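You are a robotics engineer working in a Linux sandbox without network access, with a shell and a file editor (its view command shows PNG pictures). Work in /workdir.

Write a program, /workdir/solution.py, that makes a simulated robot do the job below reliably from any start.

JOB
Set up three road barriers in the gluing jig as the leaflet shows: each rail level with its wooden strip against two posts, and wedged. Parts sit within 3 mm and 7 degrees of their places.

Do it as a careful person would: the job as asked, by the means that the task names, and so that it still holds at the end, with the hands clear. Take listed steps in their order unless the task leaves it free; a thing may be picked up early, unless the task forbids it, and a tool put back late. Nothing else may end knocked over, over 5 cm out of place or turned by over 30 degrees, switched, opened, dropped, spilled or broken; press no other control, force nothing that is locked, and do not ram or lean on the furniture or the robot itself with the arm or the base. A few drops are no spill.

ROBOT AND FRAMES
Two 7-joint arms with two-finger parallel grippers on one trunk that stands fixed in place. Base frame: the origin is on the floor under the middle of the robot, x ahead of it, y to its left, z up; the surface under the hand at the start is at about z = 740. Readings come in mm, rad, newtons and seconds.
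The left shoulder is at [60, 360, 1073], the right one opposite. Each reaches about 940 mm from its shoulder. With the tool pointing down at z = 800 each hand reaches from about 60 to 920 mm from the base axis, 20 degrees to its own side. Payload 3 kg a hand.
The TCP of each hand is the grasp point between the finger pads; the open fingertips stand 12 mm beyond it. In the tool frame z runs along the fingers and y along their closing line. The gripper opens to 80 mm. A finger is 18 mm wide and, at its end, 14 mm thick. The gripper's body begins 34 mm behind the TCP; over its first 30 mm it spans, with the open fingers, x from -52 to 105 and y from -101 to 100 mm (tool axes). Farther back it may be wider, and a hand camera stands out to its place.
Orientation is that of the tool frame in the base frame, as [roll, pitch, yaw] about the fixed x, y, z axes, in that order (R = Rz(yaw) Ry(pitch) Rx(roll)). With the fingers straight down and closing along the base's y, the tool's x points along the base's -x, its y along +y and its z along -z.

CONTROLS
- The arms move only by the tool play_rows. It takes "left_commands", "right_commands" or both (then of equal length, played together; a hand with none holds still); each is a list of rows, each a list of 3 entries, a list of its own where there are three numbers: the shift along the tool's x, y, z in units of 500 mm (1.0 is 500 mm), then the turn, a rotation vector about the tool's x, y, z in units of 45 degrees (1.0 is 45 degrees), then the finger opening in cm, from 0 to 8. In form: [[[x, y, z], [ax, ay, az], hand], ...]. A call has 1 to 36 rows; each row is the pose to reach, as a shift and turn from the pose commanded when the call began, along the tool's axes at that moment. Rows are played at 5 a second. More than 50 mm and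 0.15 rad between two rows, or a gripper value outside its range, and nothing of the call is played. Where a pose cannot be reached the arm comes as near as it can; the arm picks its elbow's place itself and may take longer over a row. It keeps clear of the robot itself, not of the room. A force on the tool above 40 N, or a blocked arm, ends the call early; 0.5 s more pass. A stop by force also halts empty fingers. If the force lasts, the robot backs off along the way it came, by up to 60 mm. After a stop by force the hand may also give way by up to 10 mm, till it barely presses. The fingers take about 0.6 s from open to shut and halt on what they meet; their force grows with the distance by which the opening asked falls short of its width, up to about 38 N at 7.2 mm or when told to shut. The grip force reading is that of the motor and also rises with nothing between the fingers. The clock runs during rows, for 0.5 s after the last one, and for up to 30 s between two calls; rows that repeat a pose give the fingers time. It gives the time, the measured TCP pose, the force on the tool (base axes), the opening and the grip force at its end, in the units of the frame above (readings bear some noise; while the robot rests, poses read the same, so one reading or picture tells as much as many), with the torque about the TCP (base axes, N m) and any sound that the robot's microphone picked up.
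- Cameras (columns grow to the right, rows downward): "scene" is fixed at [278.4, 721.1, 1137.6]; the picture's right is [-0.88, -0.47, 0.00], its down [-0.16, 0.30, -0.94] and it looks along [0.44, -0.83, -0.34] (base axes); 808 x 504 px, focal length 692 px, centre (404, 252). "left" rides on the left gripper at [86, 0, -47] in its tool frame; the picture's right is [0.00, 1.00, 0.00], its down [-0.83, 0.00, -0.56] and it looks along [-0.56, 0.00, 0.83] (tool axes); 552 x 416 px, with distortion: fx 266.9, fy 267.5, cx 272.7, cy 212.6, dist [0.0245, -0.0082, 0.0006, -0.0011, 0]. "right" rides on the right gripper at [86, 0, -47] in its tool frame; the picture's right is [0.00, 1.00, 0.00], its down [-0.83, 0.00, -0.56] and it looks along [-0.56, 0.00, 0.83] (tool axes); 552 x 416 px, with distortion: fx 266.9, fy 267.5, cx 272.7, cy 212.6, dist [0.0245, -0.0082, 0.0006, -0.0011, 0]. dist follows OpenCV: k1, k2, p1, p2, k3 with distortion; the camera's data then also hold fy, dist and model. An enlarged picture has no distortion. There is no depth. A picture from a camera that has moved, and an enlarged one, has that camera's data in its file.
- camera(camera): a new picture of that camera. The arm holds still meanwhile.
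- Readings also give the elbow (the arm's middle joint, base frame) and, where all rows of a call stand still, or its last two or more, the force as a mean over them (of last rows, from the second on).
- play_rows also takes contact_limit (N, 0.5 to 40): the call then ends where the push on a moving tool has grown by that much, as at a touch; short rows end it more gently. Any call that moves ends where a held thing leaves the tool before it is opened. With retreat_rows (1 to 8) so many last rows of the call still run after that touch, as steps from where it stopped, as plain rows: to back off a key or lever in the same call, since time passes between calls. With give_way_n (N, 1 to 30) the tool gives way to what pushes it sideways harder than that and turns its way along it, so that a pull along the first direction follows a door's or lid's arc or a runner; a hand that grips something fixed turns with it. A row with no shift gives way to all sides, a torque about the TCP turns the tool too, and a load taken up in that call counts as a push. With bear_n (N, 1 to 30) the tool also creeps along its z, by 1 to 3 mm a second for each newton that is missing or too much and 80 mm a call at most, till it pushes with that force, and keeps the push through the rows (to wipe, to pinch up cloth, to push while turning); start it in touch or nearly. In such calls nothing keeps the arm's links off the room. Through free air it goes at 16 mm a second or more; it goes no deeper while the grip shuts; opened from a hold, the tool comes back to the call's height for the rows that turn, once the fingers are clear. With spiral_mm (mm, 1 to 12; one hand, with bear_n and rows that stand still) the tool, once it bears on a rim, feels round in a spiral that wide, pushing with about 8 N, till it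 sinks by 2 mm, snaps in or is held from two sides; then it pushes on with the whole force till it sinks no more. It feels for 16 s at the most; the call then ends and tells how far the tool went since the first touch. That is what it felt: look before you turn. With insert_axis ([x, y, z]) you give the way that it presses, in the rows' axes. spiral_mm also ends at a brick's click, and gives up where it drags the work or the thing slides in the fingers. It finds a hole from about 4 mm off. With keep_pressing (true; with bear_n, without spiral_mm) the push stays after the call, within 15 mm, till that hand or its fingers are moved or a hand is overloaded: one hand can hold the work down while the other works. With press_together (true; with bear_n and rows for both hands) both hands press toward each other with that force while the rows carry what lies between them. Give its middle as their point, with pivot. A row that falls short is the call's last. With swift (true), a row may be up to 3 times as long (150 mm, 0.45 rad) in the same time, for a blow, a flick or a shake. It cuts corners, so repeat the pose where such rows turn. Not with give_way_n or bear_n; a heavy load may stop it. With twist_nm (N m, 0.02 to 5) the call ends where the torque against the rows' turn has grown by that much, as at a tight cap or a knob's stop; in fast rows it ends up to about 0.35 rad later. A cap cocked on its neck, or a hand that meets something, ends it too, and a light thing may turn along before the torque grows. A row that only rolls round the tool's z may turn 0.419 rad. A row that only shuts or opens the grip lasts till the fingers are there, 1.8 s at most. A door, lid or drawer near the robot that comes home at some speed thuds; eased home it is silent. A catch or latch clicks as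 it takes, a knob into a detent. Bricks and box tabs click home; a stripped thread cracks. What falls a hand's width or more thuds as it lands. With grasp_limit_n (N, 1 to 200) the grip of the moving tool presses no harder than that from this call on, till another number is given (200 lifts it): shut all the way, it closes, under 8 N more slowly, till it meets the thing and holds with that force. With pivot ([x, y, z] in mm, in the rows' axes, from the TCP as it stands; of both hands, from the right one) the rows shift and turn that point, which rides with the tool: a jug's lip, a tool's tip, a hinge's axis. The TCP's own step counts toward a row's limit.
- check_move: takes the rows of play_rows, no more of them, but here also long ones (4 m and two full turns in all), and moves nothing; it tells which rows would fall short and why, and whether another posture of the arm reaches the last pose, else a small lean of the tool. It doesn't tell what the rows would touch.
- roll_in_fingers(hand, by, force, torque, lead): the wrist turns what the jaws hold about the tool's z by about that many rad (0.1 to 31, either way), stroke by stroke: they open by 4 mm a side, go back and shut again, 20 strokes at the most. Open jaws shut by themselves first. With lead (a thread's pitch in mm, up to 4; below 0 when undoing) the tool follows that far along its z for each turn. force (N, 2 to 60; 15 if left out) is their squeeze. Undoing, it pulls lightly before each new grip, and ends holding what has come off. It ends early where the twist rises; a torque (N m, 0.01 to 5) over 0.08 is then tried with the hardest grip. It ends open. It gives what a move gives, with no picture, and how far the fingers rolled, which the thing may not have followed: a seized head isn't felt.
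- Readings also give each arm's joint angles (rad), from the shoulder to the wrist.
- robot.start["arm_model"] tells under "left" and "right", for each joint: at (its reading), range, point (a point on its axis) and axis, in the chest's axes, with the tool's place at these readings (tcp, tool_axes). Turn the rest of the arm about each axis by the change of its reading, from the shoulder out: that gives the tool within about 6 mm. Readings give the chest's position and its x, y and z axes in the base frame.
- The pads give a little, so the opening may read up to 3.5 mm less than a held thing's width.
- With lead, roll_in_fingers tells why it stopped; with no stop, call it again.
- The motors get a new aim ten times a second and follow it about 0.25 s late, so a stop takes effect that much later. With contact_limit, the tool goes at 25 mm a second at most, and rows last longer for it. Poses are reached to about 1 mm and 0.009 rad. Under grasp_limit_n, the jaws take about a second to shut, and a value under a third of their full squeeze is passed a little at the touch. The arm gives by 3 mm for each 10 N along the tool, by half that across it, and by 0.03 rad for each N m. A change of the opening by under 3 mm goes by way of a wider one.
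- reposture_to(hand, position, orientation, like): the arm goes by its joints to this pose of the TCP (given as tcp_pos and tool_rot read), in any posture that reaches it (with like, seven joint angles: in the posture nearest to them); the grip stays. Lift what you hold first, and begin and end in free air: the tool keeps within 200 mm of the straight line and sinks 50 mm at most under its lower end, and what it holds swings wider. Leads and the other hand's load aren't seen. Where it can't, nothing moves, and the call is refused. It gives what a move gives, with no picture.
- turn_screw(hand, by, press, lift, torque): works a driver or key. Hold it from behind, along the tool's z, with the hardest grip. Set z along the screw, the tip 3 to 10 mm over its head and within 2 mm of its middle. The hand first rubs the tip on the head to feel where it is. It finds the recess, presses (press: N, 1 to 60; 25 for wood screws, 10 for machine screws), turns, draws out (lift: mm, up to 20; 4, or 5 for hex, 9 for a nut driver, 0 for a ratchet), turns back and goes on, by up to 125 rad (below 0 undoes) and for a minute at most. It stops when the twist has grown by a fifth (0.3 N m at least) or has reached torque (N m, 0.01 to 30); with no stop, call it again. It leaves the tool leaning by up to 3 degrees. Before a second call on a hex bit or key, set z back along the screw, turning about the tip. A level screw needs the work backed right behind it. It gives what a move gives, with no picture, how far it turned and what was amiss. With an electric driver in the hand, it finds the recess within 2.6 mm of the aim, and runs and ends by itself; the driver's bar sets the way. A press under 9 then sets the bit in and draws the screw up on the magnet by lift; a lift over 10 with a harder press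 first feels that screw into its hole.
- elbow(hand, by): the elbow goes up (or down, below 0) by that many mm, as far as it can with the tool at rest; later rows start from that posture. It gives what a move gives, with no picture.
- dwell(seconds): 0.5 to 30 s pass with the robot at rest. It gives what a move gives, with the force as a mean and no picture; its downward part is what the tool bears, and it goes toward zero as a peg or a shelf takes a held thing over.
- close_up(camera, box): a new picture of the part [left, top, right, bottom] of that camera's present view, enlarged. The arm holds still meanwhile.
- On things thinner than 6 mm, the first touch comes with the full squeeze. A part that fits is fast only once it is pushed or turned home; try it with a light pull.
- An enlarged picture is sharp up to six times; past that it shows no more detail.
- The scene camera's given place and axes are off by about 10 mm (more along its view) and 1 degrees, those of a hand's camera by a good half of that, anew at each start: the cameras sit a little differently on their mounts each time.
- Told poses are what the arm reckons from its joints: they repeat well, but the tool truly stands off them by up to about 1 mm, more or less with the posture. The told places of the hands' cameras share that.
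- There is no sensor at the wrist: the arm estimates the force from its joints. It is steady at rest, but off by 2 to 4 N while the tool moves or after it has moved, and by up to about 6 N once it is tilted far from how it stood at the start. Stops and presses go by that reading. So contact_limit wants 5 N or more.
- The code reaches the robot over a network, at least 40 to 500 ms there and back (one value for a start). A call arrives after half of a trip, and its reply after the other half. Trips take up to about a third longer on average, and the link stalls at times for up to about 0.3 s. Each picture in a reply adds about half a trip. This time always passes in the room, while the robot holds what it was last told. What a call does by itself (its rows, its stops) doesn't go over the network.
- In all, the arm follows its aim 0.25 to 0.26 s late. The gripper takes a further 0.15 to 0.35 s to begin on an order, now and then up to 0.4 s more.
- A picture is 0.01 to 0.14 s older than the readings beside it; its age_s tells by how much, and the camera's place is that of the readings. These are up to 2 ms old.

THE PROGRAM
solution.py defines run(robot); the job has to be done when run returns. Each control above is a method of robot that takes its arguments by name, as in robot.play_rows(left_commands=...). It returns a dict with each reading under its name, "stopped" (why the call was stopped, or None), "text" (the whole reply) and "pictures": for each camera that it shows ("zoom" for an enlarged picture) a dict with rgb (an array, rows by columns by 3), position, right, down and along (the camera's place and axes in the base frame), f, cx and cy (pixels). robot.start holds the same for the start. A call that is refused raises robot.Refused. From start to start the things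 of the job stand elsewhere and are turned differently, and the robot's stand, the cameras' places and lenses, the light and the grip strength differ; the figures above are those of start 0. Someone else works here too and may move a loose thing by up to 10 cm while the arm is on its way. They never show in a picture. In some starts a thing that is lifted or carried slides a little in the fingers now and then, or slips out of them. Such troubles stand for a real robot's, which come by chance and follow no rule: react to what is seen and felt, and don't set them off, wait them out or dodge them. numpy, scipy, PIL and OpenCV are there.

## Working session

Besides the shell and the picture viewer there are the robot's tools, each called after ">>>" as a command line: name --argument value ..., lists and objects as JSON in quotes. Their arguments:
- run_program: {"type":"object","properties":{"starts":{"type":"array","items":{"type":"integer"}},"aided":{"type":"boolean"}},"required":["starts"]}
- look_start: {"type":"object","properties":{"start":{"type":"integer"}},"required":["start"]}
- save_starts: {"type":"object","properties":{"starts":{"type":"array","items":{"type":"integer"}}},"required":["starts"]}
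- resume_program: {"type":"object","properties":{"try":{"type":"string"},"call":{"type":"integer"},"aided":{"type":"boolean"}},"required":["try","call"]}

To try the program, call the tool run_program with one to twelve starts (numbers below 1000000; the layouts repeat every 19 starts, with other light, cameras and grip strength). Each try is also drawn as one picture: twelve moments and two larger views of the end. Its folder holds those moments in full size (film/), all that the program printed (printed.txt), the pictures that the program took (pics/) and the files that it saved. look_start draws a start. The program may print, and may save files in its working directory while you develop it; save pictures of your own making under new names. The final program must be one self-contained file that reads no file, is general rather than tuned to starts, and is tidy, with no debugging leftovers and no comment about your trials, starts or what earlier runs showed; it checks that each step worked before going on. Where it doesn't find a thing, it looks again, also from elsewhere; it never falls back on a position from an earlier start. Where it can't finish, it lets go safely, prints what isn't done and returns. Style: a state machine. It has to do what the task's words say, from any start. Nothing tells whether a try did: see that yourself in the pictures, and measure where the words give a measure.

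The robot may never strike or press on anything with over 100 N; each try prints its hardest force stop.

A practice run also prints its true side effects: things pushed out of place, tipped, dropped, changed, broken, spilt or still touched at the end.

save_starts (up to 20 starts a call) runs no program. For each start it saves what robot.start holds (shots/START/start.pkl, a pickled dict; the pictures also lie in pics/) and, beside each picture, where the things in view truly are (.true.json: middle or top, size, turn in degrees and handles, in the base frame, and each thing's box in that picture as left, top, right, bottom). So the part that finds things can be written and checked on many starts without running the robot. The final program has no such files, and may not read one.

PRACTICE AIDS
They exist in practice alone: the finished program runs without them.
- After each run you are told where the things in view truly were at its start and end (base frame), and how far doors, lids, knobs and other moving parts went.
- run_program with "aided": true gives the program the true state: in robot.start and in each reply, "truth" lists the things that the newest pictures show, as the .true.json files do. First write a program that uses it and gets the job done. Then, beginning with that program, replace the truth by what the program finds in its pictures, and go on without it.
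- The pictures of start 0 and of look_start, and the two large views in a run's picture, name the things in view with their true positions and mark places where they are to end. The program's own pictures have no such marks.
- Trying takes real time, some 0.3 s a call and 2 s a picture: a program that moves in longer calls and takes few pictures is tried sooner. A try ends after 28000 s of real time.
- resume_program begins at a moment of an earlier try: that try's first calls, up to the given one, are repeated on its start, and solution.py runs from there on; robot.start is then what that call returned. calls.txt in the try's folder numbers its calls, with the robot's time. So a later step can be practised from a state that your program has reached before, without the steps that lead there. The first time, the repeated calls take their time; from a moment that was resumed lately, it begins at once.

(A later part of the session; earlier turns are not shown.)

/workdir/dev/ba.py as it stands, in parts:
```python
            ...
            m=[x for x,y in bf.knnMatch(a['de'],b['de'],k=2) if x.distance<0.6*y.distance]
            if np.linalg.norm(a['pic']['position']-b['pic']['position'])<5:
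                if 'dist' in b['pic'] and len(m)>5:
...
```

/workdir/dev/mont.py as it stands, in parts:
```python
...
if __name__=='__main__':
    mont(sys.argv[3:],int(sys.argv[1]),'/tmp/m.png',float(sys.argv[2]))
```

```bash
cd /workdir; mkdir -p src; cat > src/a_geom.py <<'EOF'
"""Sets up three road barriers in the gluing jig: six posts, three rails, three wedges.

Every part is found by fitting its solid model to the hand cameras' pictures, carried by a
grasp that is checked against a model of the bench, measured again in the fingers, set in
by touch and looked at once more before the state machine goes on.
Lengths are in mm; a pose is a 4 x 4 matrix.
"""
import itertools

import cv2
import numpy as np
from scipy.spatial import ConvexHull, cKDTree
from scipy.spatial.transform import Rotation

# ---------------------------------------------------------------- poses

EX, EY, EZ = np.eye(3)


def pose(rot=None, at=(0, 0, 0)):
    out = np.eye(4)
    if rot is not None:
        out[:3, :3] = rot
    out[:3, 3] = at
    return out


def shift(x=0.0, y=0.0, z=0.0):
    return pose(None, (x, y, z))


def spin(vector):
    """The rotation matrix of a rotation vector."""
    return cv2.Rodrigues(np.asarray(vector, float))[0]


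def about(axis, degrees):
    return spin(np.radians(degrees) * np.asarray(axis, float))


def rotvec(rot):
    return Rotation.from_matrix(rot).as_rotvec()


def inverse(frame):
    return pose(frame[:3, :3].T, -frame[:3, :3].T @ frame[:3, 3])


def carry(frame, points):
    return np.asarray(points, float) @ frame[:3, :3].T + frame[:3, 3]


def unit(vector):
    return vector / np.maximum(np.linalg.norm(vector, axis=-1, keepdims=True), 1e-12)


def cross(a, b):
    return a[..., [1, 2, 0]] * b[..., [2, 0, 1]] - a[..., [2, 0, 1]] * b[..., [1, 2, 0]]


def apart(a, b):
    """How far two poses lie apart, in mm and degrees."""
    cosine = (np.sum(a[:3, :3] * b[:3, :3]) - 1) / 2
    return np.linalg.norm(a[:3, 3] - b[:3, 3]), np.degrees(np.arccos(np.clip(cosine, -1, 1)))


def heading(vector):
    return np.degrees(np.arctan2(vector[1], vector[0]))


def turned(frame, rot, centre):
    """The pose after a turn about a point of the room."""
    return pose(rot, centre - rot @ centre) @ frame


# ---------------------------------------------------------------- solid models

def block(xs, ys, zs):
    return np.array(list(itertools.product(xs, ys, zs)), float)


def prism(profile, axis, ends):
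    """A convex profile drawn out along an axis."""
    return np.array([np.insert(np.array(p, float), axis, end) for p in profile for end in ends])


class Solid:
    """A convex piece of one material."""

    def __init__(self, corners, material):
        self.corners, self.material = corners, material
        planes = ConvexHull(corners).equations
        self.planes = planes[np.sort(np.unique(planes.round(4) + 0.0, axis=0, return_index=True)[1])]
        self.touching = np.abs(corners @ self.planes[:, :3].T + self.planes[:, 3]) < 1e-3

    def edges(self):
        shared = self.touching.astype(int) @ self.touching.T
        return list(zip(*np.nonzero(np.triu(shared, 1) >= 2)))

    def skin(self, step):
        """Points spread over all faces."""
        points = [self.corners]
        for i, j in self.edges():
            count = int(np.linalg.norm(self.corners[j] - self.corners[i]) / step) + 2
            points.append(np.linspace(self.corners[i], self.corners[j], count))
        for plane, on in zip(self.planes, self.touching.T):
            rim = self.corners[on]
            u = unit(rim[1] - rim[0])
            axes = np.array([u, cross(plane[:3], u)])
            flat = (rim - rim[0]) @ axes.T
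            grid = block(*(np.arange(lo + step / 2, hi, step) for lo, hi in zip(flat.min(0), flat.max(0))), [0])
            if len(grid):
                grid = rim[0] + grid[:, :2] @ axes
                points.append(grid[(grid @ self.planes[:, :3].T + self.planes[:, 3]).max(1) < 1e-3])
        return np.vstack(points)


class Shape:
    """A union of convex solids, with sample points on the edges that a camera can see."""

    def __init__(self, pieces, step, skin_step=3.0):
        self.solids = [Solid(*piece) for piece in pieces]
        self.corners = np.vstack([s.corners for s in self.solids])
        self.low, self.high = self.corners.min(0), self.corners.max(0)
        self.middle = (self.low + self.high) / 2
        self.box = block(*zip(self.low, self.high))
        self.planes = np.vstack([s.planes for s in self.solids]).astype(np.float32)
        self.first = np.cumsum([0] + [len(s.planes) for s in self.solids[:-1]])
        self._sample_edges(step)
        skin = np.vstack([s.skin(skin_step) for s in self.solids])
        self.skin = skin[np.unique((skin / min(skin_step / 2, 1.5)).round(), axis=0, return_index=True)[1]]

    def gaps(self, points):
        """For each point and solid, about how far the point lies outside it."""
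        heights = points.astype(np.float32) @ self.planes[:, :3].T + self.planes[:, 3]
        return np.maximum.reduceat(heights, self.first, axis=1)

    def _sample_edges(self, step):
        ends, shares, base = [], [], 0
        for solid in self.solids:
            for i, j in solid.edges():
                length = np.linalg.norm(solid.corners[j] - solid.corners[i])
                count = int(np.ceil((length / step) ** 0.8)) if length > 2.2 else 0
                ends += [(base + i, base + j)] * count
                shares += [(k + 0.7) / (count + 0.4) for k in range(count)]
            base += len(solid.corners)
        ends, shares = np.array(ends), np.array(shares)[:, None]
        a, b = self.corners[ends[:, 0]], self.corners[ends[:, 1]]
        points, along = a + shares * (b - a), unit(b - a)
        u = unit(cross(along, np.array([0.31, 0.57, 0.76])))
        v = cross(along, u)
        names = np.unique([s.material for s in self.solids], return_inverse=True)[1]
        ring = []
        for angle in np.linspace(0, 2 * np.pi, 24, endpoint=False):
            gaps = self.gaps(points + 0.15 * (np.cos(angle) * u + np.sin(angle) * v))
            ring.append(np.where(gaps.min(1) < 0, names[gaps.argmin(1)], -1))
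        ring = np.array(ring)
        filled = (ring >= 0).sum(0)
        mixed = ((ring >= 0) & (ring != ring.max(0))).any(0)
        keep = (filled < 23) & (mixed | (np.abs(filled - 12) > 1))
        self.points, self.along = points[keep], along[keep]
        self.ends, self.shares = ends[keep], shares[keep]

    def hides(self, points, eye, grow=-0.04):
        """Which of the points this shape hides from the eye; all in its own frame."""
        normals, offsets = self.planes[:, :3], self.planes[:, 3] - np.float32(grow)
        start = points.astype(np.float32) @ normals.T + offsets
        rate = (normals @ eye.astype(np.float32) + offsets) - start
        rate[np.abs(rate) < 1e-6] = 1e-6
        when = -start / rate
        enter = np.maximum.reduceat(np.where(rate < 0, when, 0), self.first, axis=1)
        leave = np.minimum.reduceat(np.where(rate > 0, when, 1), self.first, axis=1)
        return (enter < leave).any(1)


EOF
cat > dev/shapefit.py <<'EOF'
import sys,pickle,glob
exec(open('/workdir/src/a_geom.py').read())
from scipy.optimize import least_squares
class V:
    def __init__(s,f):
        d=pickle.load(open(f,'rb')); p=d['pic']; s.name=f.split('/')[-1]; s.hand=d['hand']; s.d=d
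        rgb=p['rgb']; s.f=p['f']; s.c=np.array([p['cx']-.5,p['cy']-.5])
        if 'dist' in p:
            K=np.array([[p['f'],0,s.c[0]],[0,p['fy'],s.c[1]],[0,0,1]]); K2=K.copy(); K2[1,1]=p['f']
            rgb=cv2.undistort(rgb,K,np.array(p['dist']),None,K2)
        s.rgb=rgb; s.img=cv2.GaussianBlur(np.sqrt(rgb.astype(np.float32)+8)*16,(0,0),0.8)
        u,_,vt=np.linalg.svd(np.array([p['right'],p['down'],p['along']]).T)
        s.told=pose(u@vt,p['position'])
    def cam(s,P):
        h=s.hand[0]; T=s.told@pose(spin(np.array([P[h+k] for k in('a','b','c')])/200),[P[h+k] for k in 'xyz'])
        return T
    def proj(s,P,X):
        q=carry(inverse(s.cam(P)),X); return s.c+s.f*(1+P[s.hand[0]+'f']/100)*q[:,:2]/np.maximum(q[:,2:],1)
def search(img,uv,n,r):
    k=np.arange(-r-1,r+2,dtype=np.float32); t=np.c_[-n[:,1],n[:,0]]
    pr=0
    for o in(-2,0,2):
        g=(uv+o*t)[:,None]+k[None,:,None]*n[:,None]; g=g.astype(np.float32)
        pr=pr+cv2.remap(img,g[...,0],g[...,1],cv2.INTER_LINEAR,borderMode=cv2.BORDER_REPLICATE)/3
    g=np.linalg.norm(pr[:,2:]-pr[:,:-2],axis=2)/2
    pk=(g[:,1:-1]>=g[:,:-2])&(g[:,1:-1]>g[:,2:]); kk=k[2:-2]
    sc=np.where(pk,np.minimum(g[:,1:-1],12)*np.exp(-(kk/(r*.8))**2),0); j=sc.argmax(1); i=np.arange(len(uv))
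    a,b,c=g[i,j],g[i,j+1],g[i,j+2]
    return kk[j]+np.clip(.5*(a-c)/np.minimum(a-2*b+c,-1e-6),-.5,.5),np.where(pk[i,j],b,0)
def fit(build,place,P,free,views,ranges,step=2.,prior=0.05,occl=None):
    P=dict(P)
    for rmm in ranges:
        sh=Shape(build(P),step,20); M=[]
        for v in views:
          for ti,T in enumerate(place(P,v)):
            X=carry(T,sh.points); uv=v.proj(P,X); eye=v.cam(P)[:3,3]
            ok=(uv>6).all(1)&(uv<np.array(v.rgb.shape[1::-1])-6).all(1); idx=np.nonzero(ok)[0]
            if not len(idx): continue
            idx=idx[~sh.hides(sh.points[idx],carry(inverse(T),eye))]
            if not len(idx): continue
            d=v.proj(P,X[idx]+sh.along[idx]@T[:3,:3].T*.1)-uv[idx]; n=unit(np.c_[-d[:,1],d[:,0]])
            sc=v.f/np.linalg.norm(X[idx].mean(0)-eye); r=int(max(3,rmm*sc))
            off,st=search(v.img,uv[idx],n,r); g=st>3
            M.append((v,ti,idx[g],n[g],(uv[idx]+off[:,None]*n)[g],sc))
        x0=np.array([P[k] for k in free],float)
        def res(x,parts=False):
            Q=dict(P); Q.update(zip(free,x)); C=np.vstack([c for c,_ in build(Q)])
            pts=C[sh.ends[:,0]]*(1-sh.shares)+C[sh.ends[:,1]]*sh.shares
            rs=[np.sum((v.proj(Q,carry(place(Q,v)[ti],pts[i]))-t)*n,1)/sc for v,ti,i,n,t,sc in M]
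            if parts: return rs
            return np.r_[np.concatenate(rs),(x-x0)*prior]
        x=least_squares(res,x0,loss='cauchy',f_scale=rmm/4,max_nfev=12,diff_step=None).x
        P.update(zip(free,x)); r=res(x); 
    print('n',len(r),'med',np.median(abs(r)).round(3),[ (m[0].name[1:4],float(np.median(abs(a)).round(2))) for m,a in zip(M,res(x,True)) if len(a)])
    print({k:round(float(P[k]),2) for k in free})
    return P
def overlay(build,place,P,views,cols=3,out='/tmp/m.png'):
    sh=Shape(build(P),.12,20); ims=[]
    for v in views:
        im=v.rgb.copy()
        for T in place(P,v):
            uv=v.proj(P,carry(T,sh.points)); ok=(uv>1).all(1)&(uv<np.array(v.rgb.shape[1::-1])-2).all(1); idx=np.nonzero(ok)[0]
            if len(idx): idx=idx[~sh.hides(sh.points[idx],carry(inverse(T),v.cam(P)[:3,3]))]
            for u in uv[idx].round().astype(int): im[u[1],u[0]]=(0,255,255)
        cv2.putText(im,v.name,(3,12),0,.4,(255,255,0)); ims.append(im)
    while len(ims)%cols: ims.append(ims[0]*0)
    cv2.imwrite(out,np.vstack([np.hstack(ims[i:i+cols]) for i in range(0,len(ims),cols)])[...,::-1])
CAM={h+k:0. for h in 'lrs' for k in 'xyzabcf'}
EOF
cat > dev/fitjig.py <<'EOF'
exec(open('/workdir/dev/shapefit.py').read())
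def jig(P,stations=(0,1,2)):
    g=type('o',(),P); z=g.top
    out=[(block((-110,110),(-120,120),(g.steel,z)),'board')]
    for k in stations:
        x0=g.px+k*g.pitch; st=[]
        for s in(-1,1):
            for q in range(4):
                prof=[(g.pin,0),(g.pout,0),(g.pout,g.ph),(g.pin+g.pc,g.ph),(g.pin,g.ph-g.pd)]
                w=np.array([(r,e*r,h) for r,h in prof for e in(-1,1)])
                st.append(w@about(EZ,90*q).T+(0,s*g.py,0))
            fork=[block((-g.fo,g.fo),(g.fy0,g.fy1),(0,g.seat))]
            for e in(-1,1):
                fork.append(prism([(e*g.fi,g.seat),(e*g.fo,g.seat),(e*g.fo,g.fh),(e*(g.fi+g.fc),g.fh),(e*g.fi,g.fh-g.fd)],1,(g.fy0,g.fy1)))
            fork.append(prism([(g.fe,g.seat),(g.fy1,g.seat),(g.fy1,g.fh),(g.fe+g.fc,g.fh),(g.fe,g.fh-g.fd)],0,(-g.fi,g.fi)))
            st+=[f*(1,s,1)+(g.fx,0,0) for f in fork]
            st.append(prism([(s*g.si,0),(s*g.so,0),(s*g.so,g.sh),(s*(g.si+g.sc_),g.sh),(s*g.si,g.sh-g.sd)],0,(g.sx0,g.sx1)))
        st.append(prism([(g.sx0,0),(g.bx0,0),(g.bx1,g.bh-g.bd),(g.bx2,g.bh),(g.sx0,g.bh)],1,(-g.si,g.si)))
        st.append(prism([(g.sx1,0),(g.lx_,0),(g.lx_,g.lh-g.ld),(g.lx_+g.lc_,g.lh),(g.sx1,g.lh)],1,(-g.si,g.si)))
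        out+=[(s+(x0,0,z),'oak') for s in st]
    return out
place=lambda P,v:[pose(about(EZ,P['yaw']),(P['X'],P['Y'],P['Z']))]
if __name__=='__main__':
    P=dict(CAM,X=640,Y=-70,Z=740,yaw=0,top=18,steel=4,px=-52,pitch=65,pin=20.1,pout=24.5,ph=5,pc=1.8,pd=3,py=70,fo=7.8,fi=3.9,fy0=95,fy1=110,seat=16,fh=29,fc=1.8,fd=3,fe=105.6,fx=-15,si=12.6,so=17,sh=14,sc_=1.8,sd=3,sx0=-38,sx1=-13.5,bx0=-28,bx1=-30,bx2=-32,bh=22,bd=4,lx_=-18,lh=12,ld=3,lc_=1.8)
    R='runs/004_start4/p%03d.pkl'
    full=[V(R%n) for n in(3,8,13,18,23,28,33,38)]
    cam=['r'+k for k in 'xyzabc']
    P['rx']=5
    P=fit(lambda P:jig(P,()),place,P,cam+['top'],full,[8,5,3,2,1.5],step=2)
    P=fit(jig,place,P,cam+['top','pitch','px','py'],full,[3,2,1.5],step=5)
    pickle.dump(P,open('/tmp/jig0.pk','wb'))
    overlay(jig,place,P,[V(R%n) for n in(8,9,10,19,20,25)])
EOF
time python3 dev/fitjig.py
```

```text
n 1439 med 0.458 [('003', 0.14), ('008', 0.47), ('013', 0.47), ('018', 0.77), ('023', 0.33), ('028', 0.55), ('033', 0.48), ('038', 0.47)]
{'rx': 2.52, 'ry': -0.49, 'rz': 3.14, 'ra': 0.07, 'rb': 2.99, 'rc': -0.35, 'top': 17.19}
n 9011 med 0.73 [('003', 0.57), ('008', 0.79), ('013', 0.78), ('018', 0.96), ('023', 0.84), ('028', 0.7), ('033', 0.68), ('038', 0.63)]
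{'rx': 3.98, 'ry': -0.82, 'rz': 1.28, 'ra': -0.56, 'rb': 2.13, 'rc': -0.56, 'top': 18.02, 'pitch': 64.68, 'px': -51.77, 'py': 70.07}Traceback (most recent call last):
  File "/workdir/dev/fitjig.py", line 32, in <module>
    overlay(jig,place,P,[V(R%n) for n in(8,9,10,19,20,25)])
    ~~~~~~~^^^^^^^^^^^^^^^^^^^^^^^^^^^^^^^^^^^^^^^^^^^^^^^^
  File "<string>", line 67, in overlay
    return _nx.concatenate(arrs, 1, dtype=dtype, casting=casting)
           ~~~~~~~~~~~~~~~^^^^^^^^^^^^^^^^^^^^^^^^^^^^^^^^^^^^^^^
ValueError: all the input array dimensions except for the concatenation axis must match exactly, but along dimension 0, the array at index 0 has size 416 and the array at index 1 has size 417

real	0m6.161s
user	0m10.649s
sys	0m0.887s
```

View /tmp/m.png

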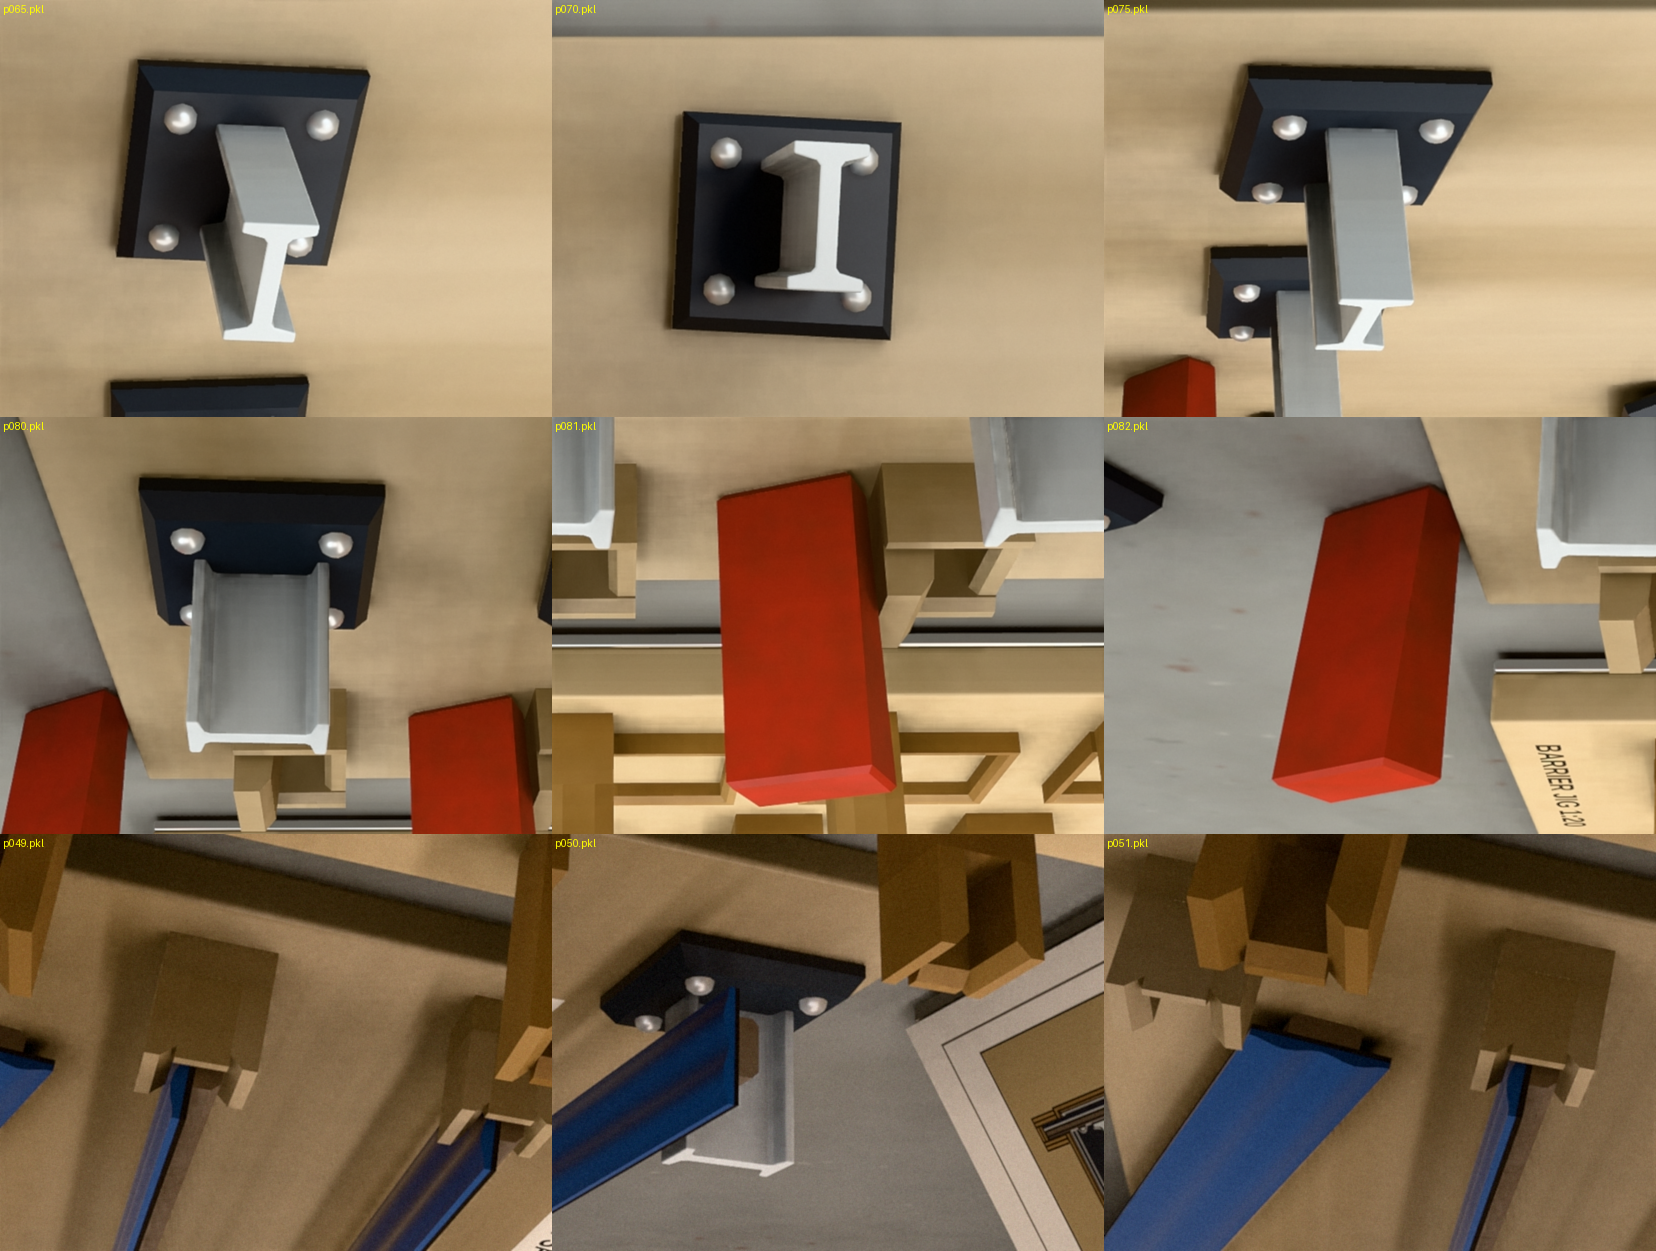

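```bash
cd /workdir; sed -i 's/ims.append(im)$/ims.append(im[:415,:551])/' dev/shapefit.py; cat > /tmp/f2.py <<'EOF'
__name__='x'
exec(open('/workdir/dev/fitjig.py').read())
P=pickle.load(open('/tmp/jig0.pk','rb'))
R='runs/004_start4/p%03d.pkl'
full=[V(R%n) for n in(3,8,13,18,23,28,33,38)]
zo=[V(R%(n+k)) for n in(3,8,13,18,23,28,33,38) for k in(1,2,3)]
cam=['r'+k for k in 'xyzabc']
big='top px pout ph py fo fy0 fy1 fh fx so sh sx0 sx1 bh lh'.split()
small='pin pc pd fi seat fc fd fe si sc_ sd bx0 bx1 bx2 bd lx_ ld lc_ steel'.split()
P=fit(lambda P:jig(P,(0,)),place,P,cam+big,zo,[2.5,2,1.5],step=4)
P=fit(lambda P:jig(P,(0,)),place,P,cam+big+small+['X','Y','yaw'],zo,[1.5,1,1,.7,.7],step=3)
P=fit(jig,place,P,cam+big+small+['X','Y','yaw','rf','pitch'],zo+full,[.7,.6],step=4)
pickle.dump(P,open('/tmp/jig1.pk','wb'))
overlay(lambda P:jig(P,(0,)),place,P,[V(R%n) for n in(4,9,10,19,20,25)])
EOF
export OMP_NUM_THREADS=1 OPENBLAS_NUM_THREADS=1; rm /tmp/m.png; time python3 /tmp/f2.py
```

```text
n 3754 med 0.253 [('004', 0.21), ('005', 0.45), ('006', 0.24), ('009', 0.15), ('010', 0.39), ('011', 0.37), ('014', 0.18), ('015', 0.41), ('016', 0.28), ('019', 0.27), ('020', 0.25), ('021', 0.35), ('024', 0.24), ('025', 0.24), ('026', 0.26), ('029', 0.35), ('030', 0.33), ('031', 0.29), ('034', 0.32), ('035', 0.3), ('036', 0.26), ('039', 0.18), ('040', 0.25), ('041', 0.28)]
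{'rx': 4.54, 'ry': 0.12, 'rz': 1.76, 'ra': 0.21, 'rb': 1.88, 'rc': -1.21, 'top': 17.43, 'px': -51.55, 'pout': 23.72, 'ph': 5.21, 'py': 69.62, 'fo': 7.66, 'fy0': 93.97, 'fy1': 109.2, 'fh': 30.25, 'fx': -15.05, 'so': 15.88, 'sh': 14.58, 'sx0': -37.94, 'sx1': -13.7, 'bh': 22.64, 'lh': 12.06}
n 3910 med 0.092 [('004', 0.1), ('005', 0.07), ('006', 0.13), ('009', 0.05), ('010', 0.11), ('011', 0.06), ('014', 0.15), ('015', 0.12), ('016', 0.13), ('019', 0.09), ('020', 0.08), ('021', 0.18), ('024', 0.21), ('025', 0.22), ('026', 0.2), ('029', 0.06), ('030', 0.07), ('031', 0.06), ('034', 0.07), ('035', 0.05), ('036', 0.07), ('039', 0.04), ('040', 0.07), ('041', 0.07)]
{'rx': 4.53, 'ry': -0.82, 'rz': 2.72, 'ra': -0.73, 'rb': 1.94, 'rc': -0.98, 'top': 17.76, 'px': -52.13, 'pout': 23.67, 'ph': 4.94, 'py': 69.43, 'fo': 7.65, 'fy0': 93.67, 'fy1': 109.07, 'fh': 29.73, 'fx': -15.05, 'so': 16.32, 'sh': 14.62, 'sx0': -37.86, 'sx1': -13.71, 'bh': 21.83, 'lh': 11.87, 'pin': 20.06, 'pc': 1.52, 'pd': 1.5, 'fi': 3.54, 'seat': 16.23, 'fc': 2.03, 'fd': 2.02, 'fe': 105.0, 'si': 13.07, 'sc_': 0.48, 'sd': 4.08, 'bx0': -28.13, 'bx1': -29.87, 'bx2': -32.27, 'bd': 2.92, 'lx_': -18.49, 'ld': 3.36, 'lc_': 1.49, 'steel': -32.91, 'X': 640.64, 'Y': -69.75, 'yaw': -0.06}
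n 14254 med 0.301 [('004', 0.1), ('005', 0.07), ('006', 0.06), ('009', 0.12), ('010', 0.07), ('011', 0.05), ('014', 0.17), ('015', 0.09), ('016', 0.16), ('019', 0.13), ('020', 0.09), ('021', 0.23), ('024', 0.18), ('025', 0.22), ('026', 0.21), ('029', 0.12), ('030', 0.11), ('031', 0.07), ('034', 0.15), ('035', 0.11), ('036', 0.08), ('039', 0.1), ('040', 0.07), ('041', 0.08), ('003', 0.32), ('008', 0.62), ('013', 0.65), ('018', 0.47), ('023', 0.59), ('028', 0.47), ('033', 0.35), ('038', 0.29)]
{'rx': 4.32, 'ry': -0.19, 'rz': 3.22, 'ra': -0.03, 'rb': 2.13, 'rc': -0.92, 'top': 17.61, 'px': -52.08, 'pout': 23.59, 'ph': 4.76, 'py': 70.04, 'fo': 7.6, 'fy0': 94.29, 'fy1': 109.52, 'fh': 29.78, 'fx': -15.03, 'so': 16.92, 'sh': 14.08, 'sx0': -37.77, 'sx1': -13.7, 'bh': 21.83, 'lh': 11.77, 'pin': 19.97, 'pc': 1.63, 'pd': 1.05, 'fi': 3.51, 'seat': 16.26, 'fc': 2.01, 'fd': 2.0, 'fe': 105.54, 'si': 12.45, 'sc_': 1.59, 'sd': -2.18, 'bx0': -28.16, 'bx1': -29.79, 'bx2': -32.07, 'bd': 2.88, 'lx_': -18.41, 'ld': 1.41, 'lc_': 1.3, 'steel': -37.05, 'X': 640.53, 'Y': -69.11, 'yaw': -0.04, 'rf': -0.25, 'pitch': 64.17}
real	0m20.692s
user	0m20.210s
sys	0m0.468s
```

View /tmp/m.png

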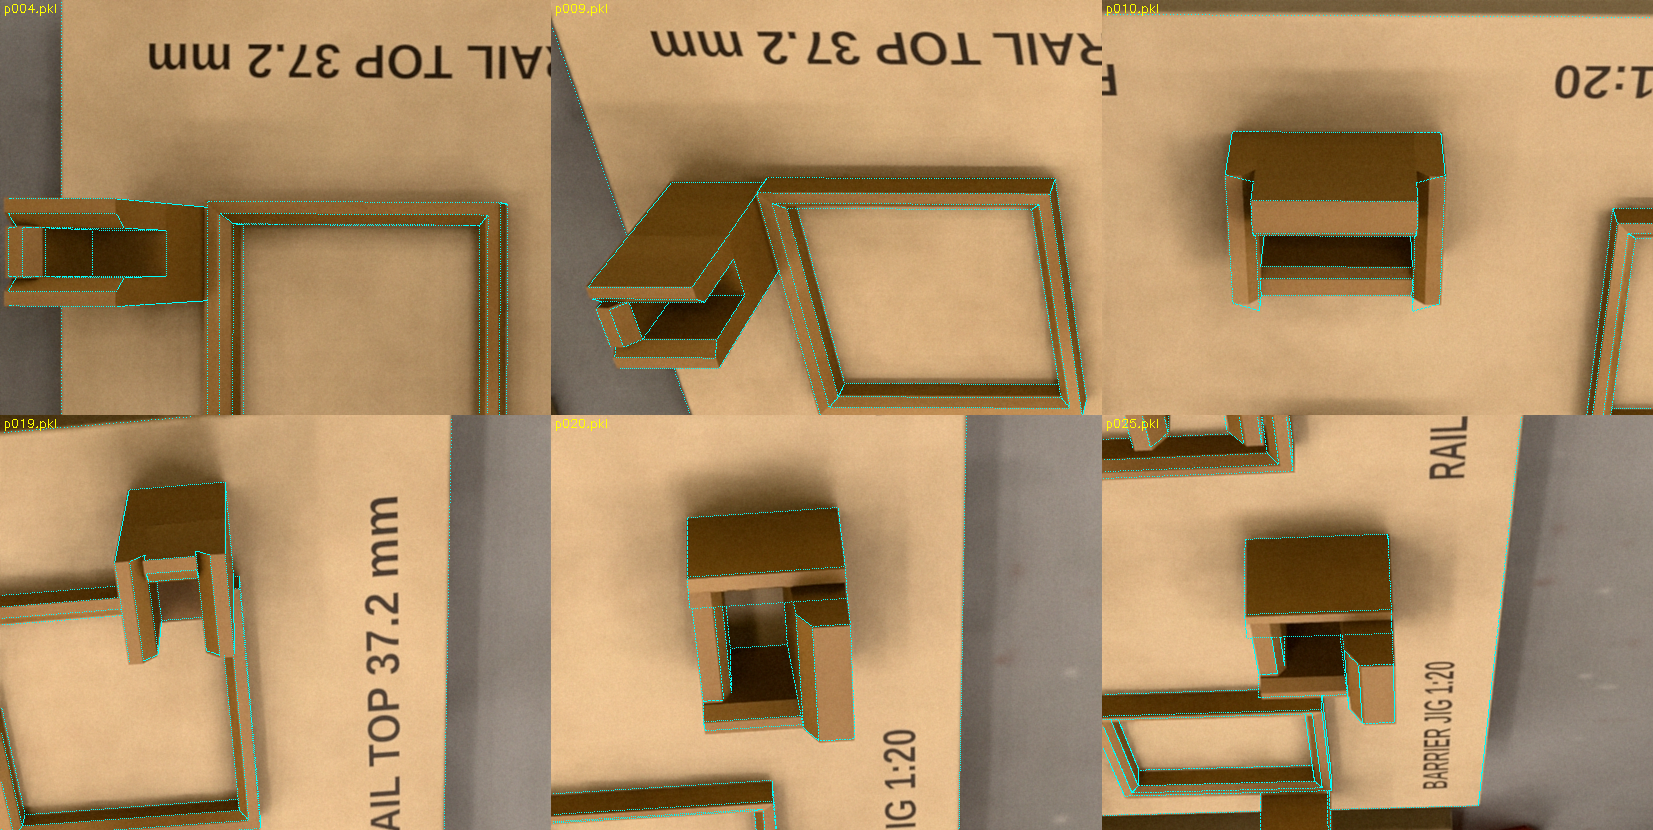

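```bash
cd /workdir; python3 - <<'EOF'
s=open('dev/shapefit.py').read()
s=s.replace("        return T\n","        g=getattr(s,'g',None)\n        if g and g+'x' in P: T=T@pose(spin(np.array([P[g+k] for k in 'abc'])/200),[P[g+k] for k in 'xyz'])\n        return T\n")
open('dev/shapefit.py','w').write(s)
EOF
cat > /tmp/f2.py <<'EOF'
__name__='x'
exec(open('/workdir/dev/fitjig.py').read())
P=pickle.load(open('/tmp/jig1.pk','rb'))
R='runs/004_start4/p%03d.pkl'
N=(3,8,13,18,23,28,33,38)
full=[V(R%n) for n in N]
zo=[V(R%(n+k)) for n in N for k in(1,2,3)]
for i,v in enumerate(zo): v.g='v%d'%(i//3)
for i,v in enumerate(full): v.g='v%d'%i
pv=['v%d%s'%(i,k) for i in range(8) for k in 'xyzabc']; P.update({k:0. for k in pv})
P.update(steel=3,sd=2,sc_=2,pd=2,pc=2,pin=19.8,ld=2,lc_=2,si=12.4,so=16.5,pitch=68)
big='px pout ph py fo fy0 fy1 fh fx so sh sx0 sx1 bh lh'.split()
small='pin pc pd fi seat fc fd fe si sc_ sd bx0 bx1 bx2 bd lx_ ld lc_'.split()
P=fit(jig,place,P,['pitch'],full,[3,2,1],step=6)
P=fit(jig,place,P,pv+big+small+['pitch'],zo+full,[.8,.6,.5,.4],step=5,prior=.1)
pickle.dump(P,open('/tmp/jig2.pk','wb'))
overlay(jig,place,P,[V(R%n) for n in(5,15,24,30,35,8)])
EOF
export OMP_NUM_THREADS=1 OPENBLAS_NUM_THREADS=1; rm /tmp/m.png; time python3 /tmp/f2.py
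```

```text
n 7116 med 0.672 [('003', 0.52), ('008', 0.83), ('013', 1.01), ('018', 0.61), ('023', 0.74), ('028', 0.65), ('033', 0.55), ('038', 0.49)]
{'pitch': 67.49}
n 11498 med 0.27 [('004', 0.06), ('005', 0.03), ('006', 0.03), ('009', 0.04), ('010', 0.05), ('011', 0.03), ('014', 0.05), ('015', 0.04), ('016', 0.05), ('019', 0.04), ('020', 0.04), ('021', 0.05), ('024', 0.03), ('025', 0.03), ('026', 0.04), ('029', 0.04), ('030', 0.02), ('031', 0.02), ('034', 0.03), ('035', 0.04), ('036', 0.04), ('039', 0.04), ('040', 0.05), ('041', 0.05), ('003', 0.44), ('008', 0.92), ('013', 0.94), ('018', 0.62), ('023', 0.79), ('028', 0.62), ('033', 0.51), ('038', 0.38)]
{'v0x': 0.31, 'v0y': 0.37, 'v0z': -0.22, 'v0a': 0.3, 'v0b': -0.11, 'v0c': 0.03, 'v1x': 0.22, 'v1y': 0.59, 'v1z': -0.11, 'v1a': 0.38, 'v1b': -0.24, 'v1c': -0.15, 'v2x': 0.17, 'v2y': -0.85, 'v2z': 0.01, 'v2a': -0.85, 'v2b': -0.05, 'v2c': -0.27, 'v3x': -0.33, 'v3y': 0.13, 'v3z': -0.37, 'v3a': 0.29, 'v3b': 0.33, 'v3c': 0.09, 'v4x': -0.51, 'v4y': 0.17, 'v4z': -0.24, 'v4a': 0.21, 'v4b': 0.16, 'v4c': 0.2, 'v5x': 0.38, 'v5y': -0.21, 'v5z': -0.51, 'v5a': -0.35, 'v5b': -0.27, 'v5c': -0.16, 'v6x': 0.27, 'v6y': -0.53, 'v6z': -0.71, 'v6a': -0.58, 'v6b': -0.25, 'v6c': -0.1, 'v7x': 0.11, 'v7y': -0.04, 'v7z': -0.34, 'v7a': -0.22, 'v7b': -0.18, 'v7c': -0.0, 'px': -51.99, 'pout': 23.69, 'ph': 4.96, 'py': 70.26, 'fo': 7.62, 'fy0': 94.31, 'fy1': 109.8, 'fh': 29.93, 'fx': -15.02, 'so': 17.03, 'sh': 14.54, 'sx0': -37.81, 'sx1': -13.73, 'bh': 21.97, 'lh': 11.98, 'pin': 20.08, 'pc': 1.54, 'pd': 1.46, 'fi': 3.52, 'seat': 16.48, 'fc': 2.05, 'fd': 1.97, 'fe': 105.69, 'si': 12.44, 'sc_': 1.94, 'sd': 2.08, 'bx0': -28.23, 'bx1': -29.86, 'bx2': -32.28, 'bd': 2.91, 'lx_': -18.52, 'ld': 2.15, 'lc_': 1.5, 'pitch': 67.32}
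real	0m42.068s
user	0m40.433s
sys	0m1.581s
```

View /tmp/m.png

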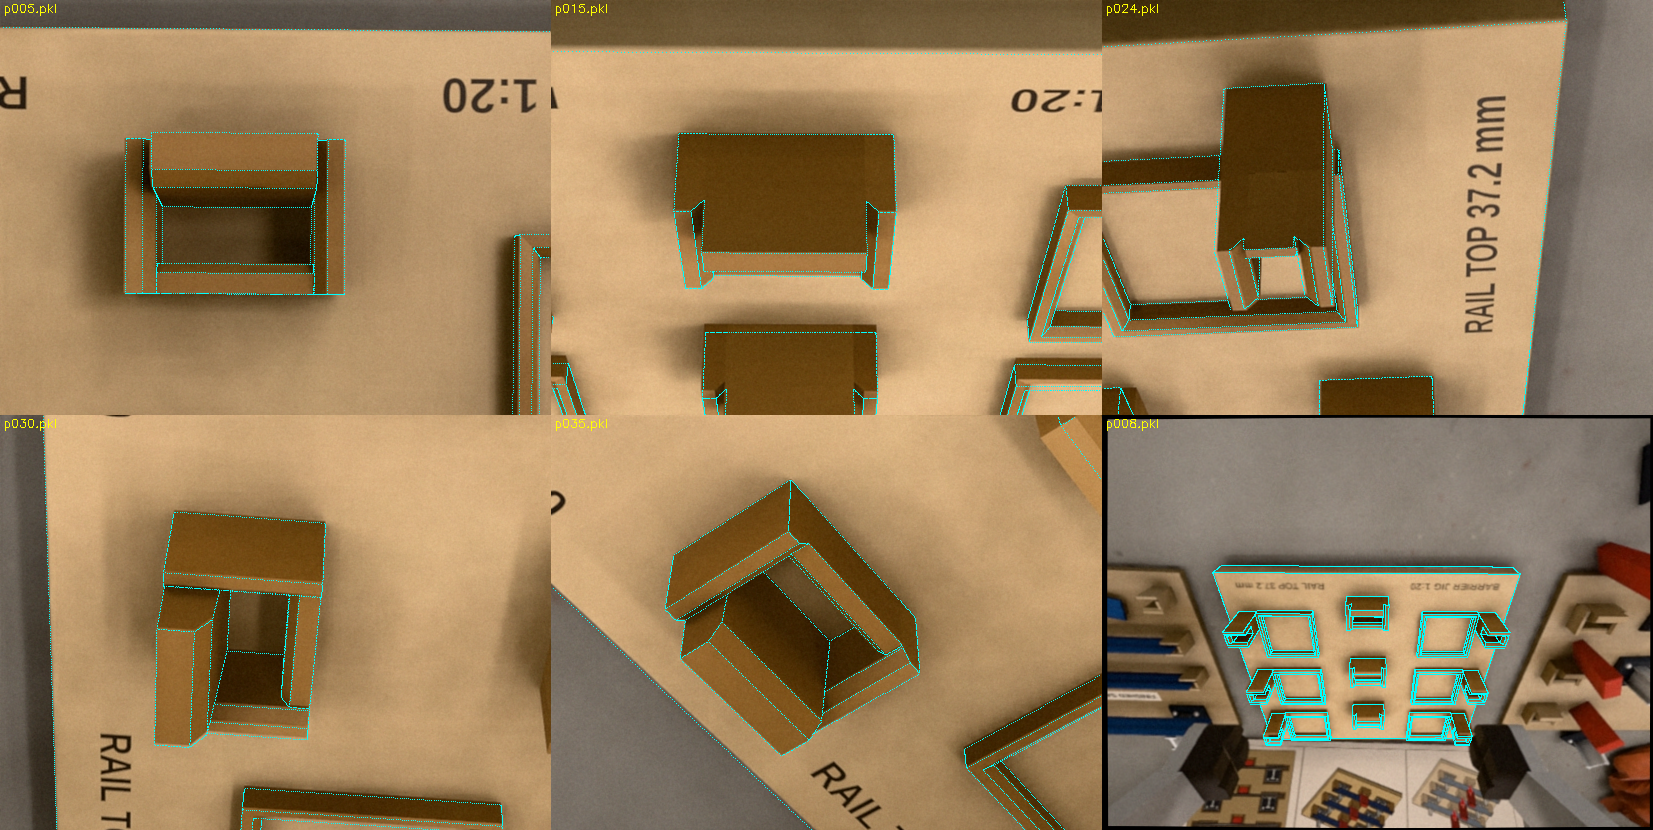

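```bash
cd /workdir; cat > /tmp/f2.py <<'EOF'
__name__='x'
exec(open('/workdir/dev/fitjig.py').read().replace("block((-110,110),(-120,120),(g.steel,z))","block((-g.bw,g.bw),(-g.bl,g.bl),(g.steel,z))"))
P=pickle.load(open('/tmp/jig2.pk','rb'))
R='runs/004_start4/p%03d.pkl'
N=(3,8,13,18,23,28,33,38)
full=[V(R%n) for n in N]
zo=[V(R%(n+k)) for n in N for k in(1,2,3)]
P.update(pitch=62,bw=110,bl=120)
big='px pout ph py fo fy0 fy1 fh fx so sh sx0 sx1 bh lh bw bl'.split()
small='pin pc pd fi seat fc fd fe si sc_ sd bx0 bx1 bx2 bd lx_ ld lc_'.split()
cam=['r'+k for k in 'xyzabcf']
P=fit(jig,place,P,['pitch'],full,[2,1],step=6)
P=fit(jig,place,P,cam+big+small+['pitch','X','Y','yaw','top'],zo+full,[.8,.6,.5,.4],step=5,prior=.1)
pickle.dump(P,open('/tmp/jig3.pk','wb'))
EOF
export OMP_NUM_THREADS=1 OPENBLAS_NUM_THREADS=1; time python3 /tmp/f2.py
cat > dev/fitparts.py <<'EOF'
exec(open('/workdir/dev/shapefit.py').read())
def post(P):
    g=type('o',(),P)
    base=np.vstack([block((-g.b,g.b),(-g.b,g.b),(0,g.h0)),block((-g.b1,g.b1),(-g.b1,g.b1),(g.h1,))])
    out=[(base,'dark'),(block((-g.d+g.t2,g.d-g.t2),(-g.w,g.w),(g.h1,g.H))+(g.ox,0,0),'white')]
    for s in(-1,1):
        out.append((prism([(s*g.d+g.ox,e*g.fw) for e in(-1,1)]+[(s*(g.d-g.t)+g.ox,e*g.fw) for e in(-1,1)]+[(s*(g.d-g.t2)+g.ox,e*g.w) for e in(-1,1)],2,(g.h1,g.H)),'white'))
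    return out
def wedge(P):
    g=type('o',(),P)
    return [(prism([(0,0),(-g.wb,0),(-g.wt,g.wh),(g.wo,g.wh)],1,(-g.ww,g.ww)),'red')]
def rail(P):
    g=type('o',(),P)
    out=[(prism([(x,e*z) for x,z in[(g.x1,g.sh),(g.x2-g.sc,g.sh),(g.x2,g.sh-g.sc)] for e in(-1,1)],1,(-g.sl,g.sl)),'brown')]
    for e in(-1,1): out.append((prism([(g.x1,0),(g.x1,e*g.rh),(g.x1-g.et,e*g.rh),(-g.x2,e*g.z1),(-g.x2,e*g.z2),(g.x1-g.mt,0)],1,(-g.rl,g.rl)),'blue'))
    return out
def pl(P,n): return pose(about(EZ,P[n+'w']),(P[n+'X'],P[n+'Y'],P[n+'Z']))
def mk(n,*a): return dict(zip([n+k for k in 'XYZw'],a))
if __name__=='__main__':
    R='runs/004_start4/p%03d.pkl'; N=range(64,98,5)
    P=dict(CAM,b=19.5,b1=17,h0=2.5,h1=5,d=11.5,t=1.4,t2=2,w=1.2,fw=5.7,H=37.2,ox=0,wb=8.5,wt=14,wh=52,wo=0,ww=12,**mk('p',570,203,748,-3),**mk('w',613-2.85,134+6.4,748,114),**mk('u',520+3.5,125-6.06,740,-60))
    cam=['l'+k for k in 'xyzabc']
    zp=[V(R%(n+1)) for n in N]; zw=[V(R%(n+2)) for n in N]; zu=[V(R%(n+3)) for n in N]
    pp=lambda P,v:[pl(P,'p')]
    P=fit(lambda P:post(P)[:1],pp,P,cam,zp,[10,8,6,4,3],step=2)
    P=fit(post,pp,P,cam+['pX','pY','pZ','pw'],zp,[3,2,1.5,1],step=2)
    P=fit(post,pp,P,cam+['pX','pY','pZ','pw']+'b b1 h0 h1 d t t2 w fw H ox'.split(),zp,[1,1,.7,.5],step=1.5)
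    P=fit(wedge,lambda P,v:[pl(P,'w')],P,['wX','wY','ww_'][:2]+'wb wt wh wo'.split(),zw,[],step=1.5) if 0 else P
    P['w_w']=114
    pw=lambda P,v:[pose(about(EZ,P['w_w']),(P['wX'],P['wY'],748)) if v in zw else pl(P,'u')]
    P['ww']=12
    P=fit(wedge,pw,P,['wX','wY','w_w','uX','uY','uw']+'wb wt wh wo ww'.split(),zw+zu,[6,4,3,2,1,.7],step=1.5)
    overlay(post,pp,P,zp[:3],out='/tmp/a.png'); overlay(wedge,pw,P,zu[2:5],out='/tmp/b.png')
    J=pickle.load(open('/tmp/jig3.pk','rb')); P.update({'r'+k:J['r'+k] for k in 'xyzabcf'})
    P.update(x1=0,x2=3.3,sh=5.5,sc=1,sl=105,rh=10.4,et=1.5,z1=6,z2=4,mt=1.5,rl=105,**mk('q',541,-382,751.3,-15))
    pr=lambda P,v:[pl(P,'q')@pose(about(EY,90))]
    zr=[V(R%n) for n in(46,51,56,61)]; fr=[V(R%n) for n in(43,48,53,58)]
    P=fit(rail,pr,P,['qX','qY','qZ','qw'],zr+fr,[3,2,1],step=1.5)
    P=fit(rail,pr,P,['qX','qY','qZ','qw']+'x1 x2 sh sc sl rh et z1 z2 mt'.split(),zr,[1,.7,.5],step=1.,prior=.3)
    overlay(rail,pr,P,zr[:3],out='/tmp/c.png')
    cv2.imwrite('/tmp/m.png',np.vstack([cv2.imread('/tmp/%s.png'%k) for k in 'abc']))
EOF
sed -i "s/wo=0,ww=12,/wo=0,/" dev/fitparts.py; rm /tmp/m.png; time python3 dev/fitparts.py
```

```text
n 7915 med 0.666 [('003', 0.47), ('008', 0.83), ('013', 0.8), ('018', 0.73), ('023', 0.89), ('028', 0.67), ('033', 0.59), ('038', 0.44)]
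{'pitch': 62.59}
n 12672 med 0.275 [('004', 0.11), ('005', 0.11), ('006', 0.1), ('009', 0.08), ('010', 0.06), ('011', 0.08), ('014', 0.14), ('015', 0.12), ('016', 0.06), ('019', 0.11), ('020', 0.07), ('021', 0.17), ('024', 0.18), ('025', 0.14), ('026', 0.13), ('029', 0.06), ('030', 0.08), ('031', 0.08), ('034', 0.23), ('035', 0.12), ('036', 0.09), ('039', 0.08), ('040', 0.07), ('041', 0.09), ('003', 0.3), ('008', 0.63), ('013', 0.71), ('018', 0.43), ('023', 0.61), ('028', 0.49), ('033', 0.34), ('038', 0.27)]
{'rx': 4.39, 'ry': -0.03, 'rz': 3.18, 'ra': 0.17, 'rb': 2.06, 'rc': -0.98, 'rf': -0.01, 'px': -51.97, 'pout': 23.58, 'ph': 4.89, 'py': 70.02, 'fo': 7.59, 'fy0': 94.17, 'fy1': 109.4, 'fh': 29.8, 'fx': -14.95, 'so': 16.92, 'sh': 14.41, 'sx0': -37.66, 'sx1': -13.66, 'bh': 21.79, 'lh': 11.71, 'bw': 109.71, 'bl': 119.75, 'pin': 19.93, 'pc': 1.61, 'pd': 1.32, 'fi': 3.5, 'seat': 16.27, 'fc': 2.01, 'fd': 2.04, 'fe': 105.41, 'si': 12.38, 'sc_': 1.95, 'sd': 1.99, 'bx0': -28.06, 'bx1': -29.69, 'bx2': -32.02, 'bd': 2.9, 'lx_': -18.35, 'ld': 1.25, 'lc_': 1.3, 'pitch': 64.03, 'X': 640.35, 'Y': -69.09, 'yaw': -0.03, 'top': 17.51}
n 724 med 0.366 [('065', 0.35), ('070', 0.3), ('075', 0.56), ('080', 0.17), ('085', 0.42), ('090', 0.38), ('095', 0.32)]
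{'lx': -1.05, 'ly': 2.36, 'lz': -4.2, 'la': 5.21, 'lb': 3.37, 'lc': 1.55}
n 1361 med 0.217 [('065', 0.17), ('070', 0.18), ('075', 0.32), ('080', 0.13), ('085', 0.32), ('090', 0.22), ('095', 0.31)]
{'lx': -1.45, 'ly': 0.92, 'lz': -4.41, 'la': 3.18, 'lb': 3.62, 'lc': -4.01, 'pX': 569.19, 'pY': 202.15, 'pZ': 748.9, 'pw': -1.5}
n 1311 med 0.08 [('065', 0.09), ('070', 0.05), ('075', 0.14), ('080', 0.06), ('085', 0.1), ('090', 0.09), ('095', 0.05)]
{'lx': 1.19, 'ly': 0.02, 'lz': 6.15, 'la': 2.48, 'lb': 1.26, 'lc': -1.99, 'pX': 570.15, 'pY': 200.33, 'pZ': 749.39, 'pw': -2.39, 'b': 18.58, 'b1': 16.18, 'h0': 2.39, 'h1': 6.06, 'd': 10.7, 't': 1.8, 't2': 1.73, 'w': 1.57, 'fw': 5.39, 'H': 34.86, 'ox': 0.04}
n 987 med 0.147 [('066', 0.06), ('071', 0.14), ('076', 0.34), ('081', 0.1), ('086', 0.12), ('091', 0.13), ('096', 0.35), ('067', 0.18), ('072', 0.19), ('077', 0.61), ('082', 0.27), ('087', 0.13), ('092', 0.17), ('097', 0.13)]
{'wX': 608.76, 'wY': 141.08, 'w_w': 114.94, 'uX': 527.52, 'uY': 120.54, 'uw': -58.95, 'wb': 7.93, 'wt': 13.13, 'wh': 49.47, 'wo': -0.03, 'ww': 11.43}
n 981 med 0.362 [('046', 0.05), ('051', 0.21), ('056', 0.23), ('061', 0.14), ('043', 0.12), ('048', 0.37), ('053', 1.27), ('058', 0.46)]
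{'qX': 541.18, 'qY': -381.64, 'qZ': 751.98, 'qw': -14.63}
n 352 med 0.038 [('046', 0.09), ('051', 0.04), ('056', 0.04), ('061', 0.04)]
{'qX': 541.03, 'qY': -381.64, 'qZ': 751.59, 'qw': -14.66, 'x1': -0.42, 'x2': 3.3, 'sh': 5.46, 'sc': 1.12, 'sl': 104.94, 'rh': 10.49, 'et': 1.77, 'z1': 5.66, 'z2': 4.42, 'mt': 1.65}
real	0m25.783s
user	0m25.154s
sys	0m0.508s

real	0m3.569s
user	0m3.421s
sys	0m0.136s
```

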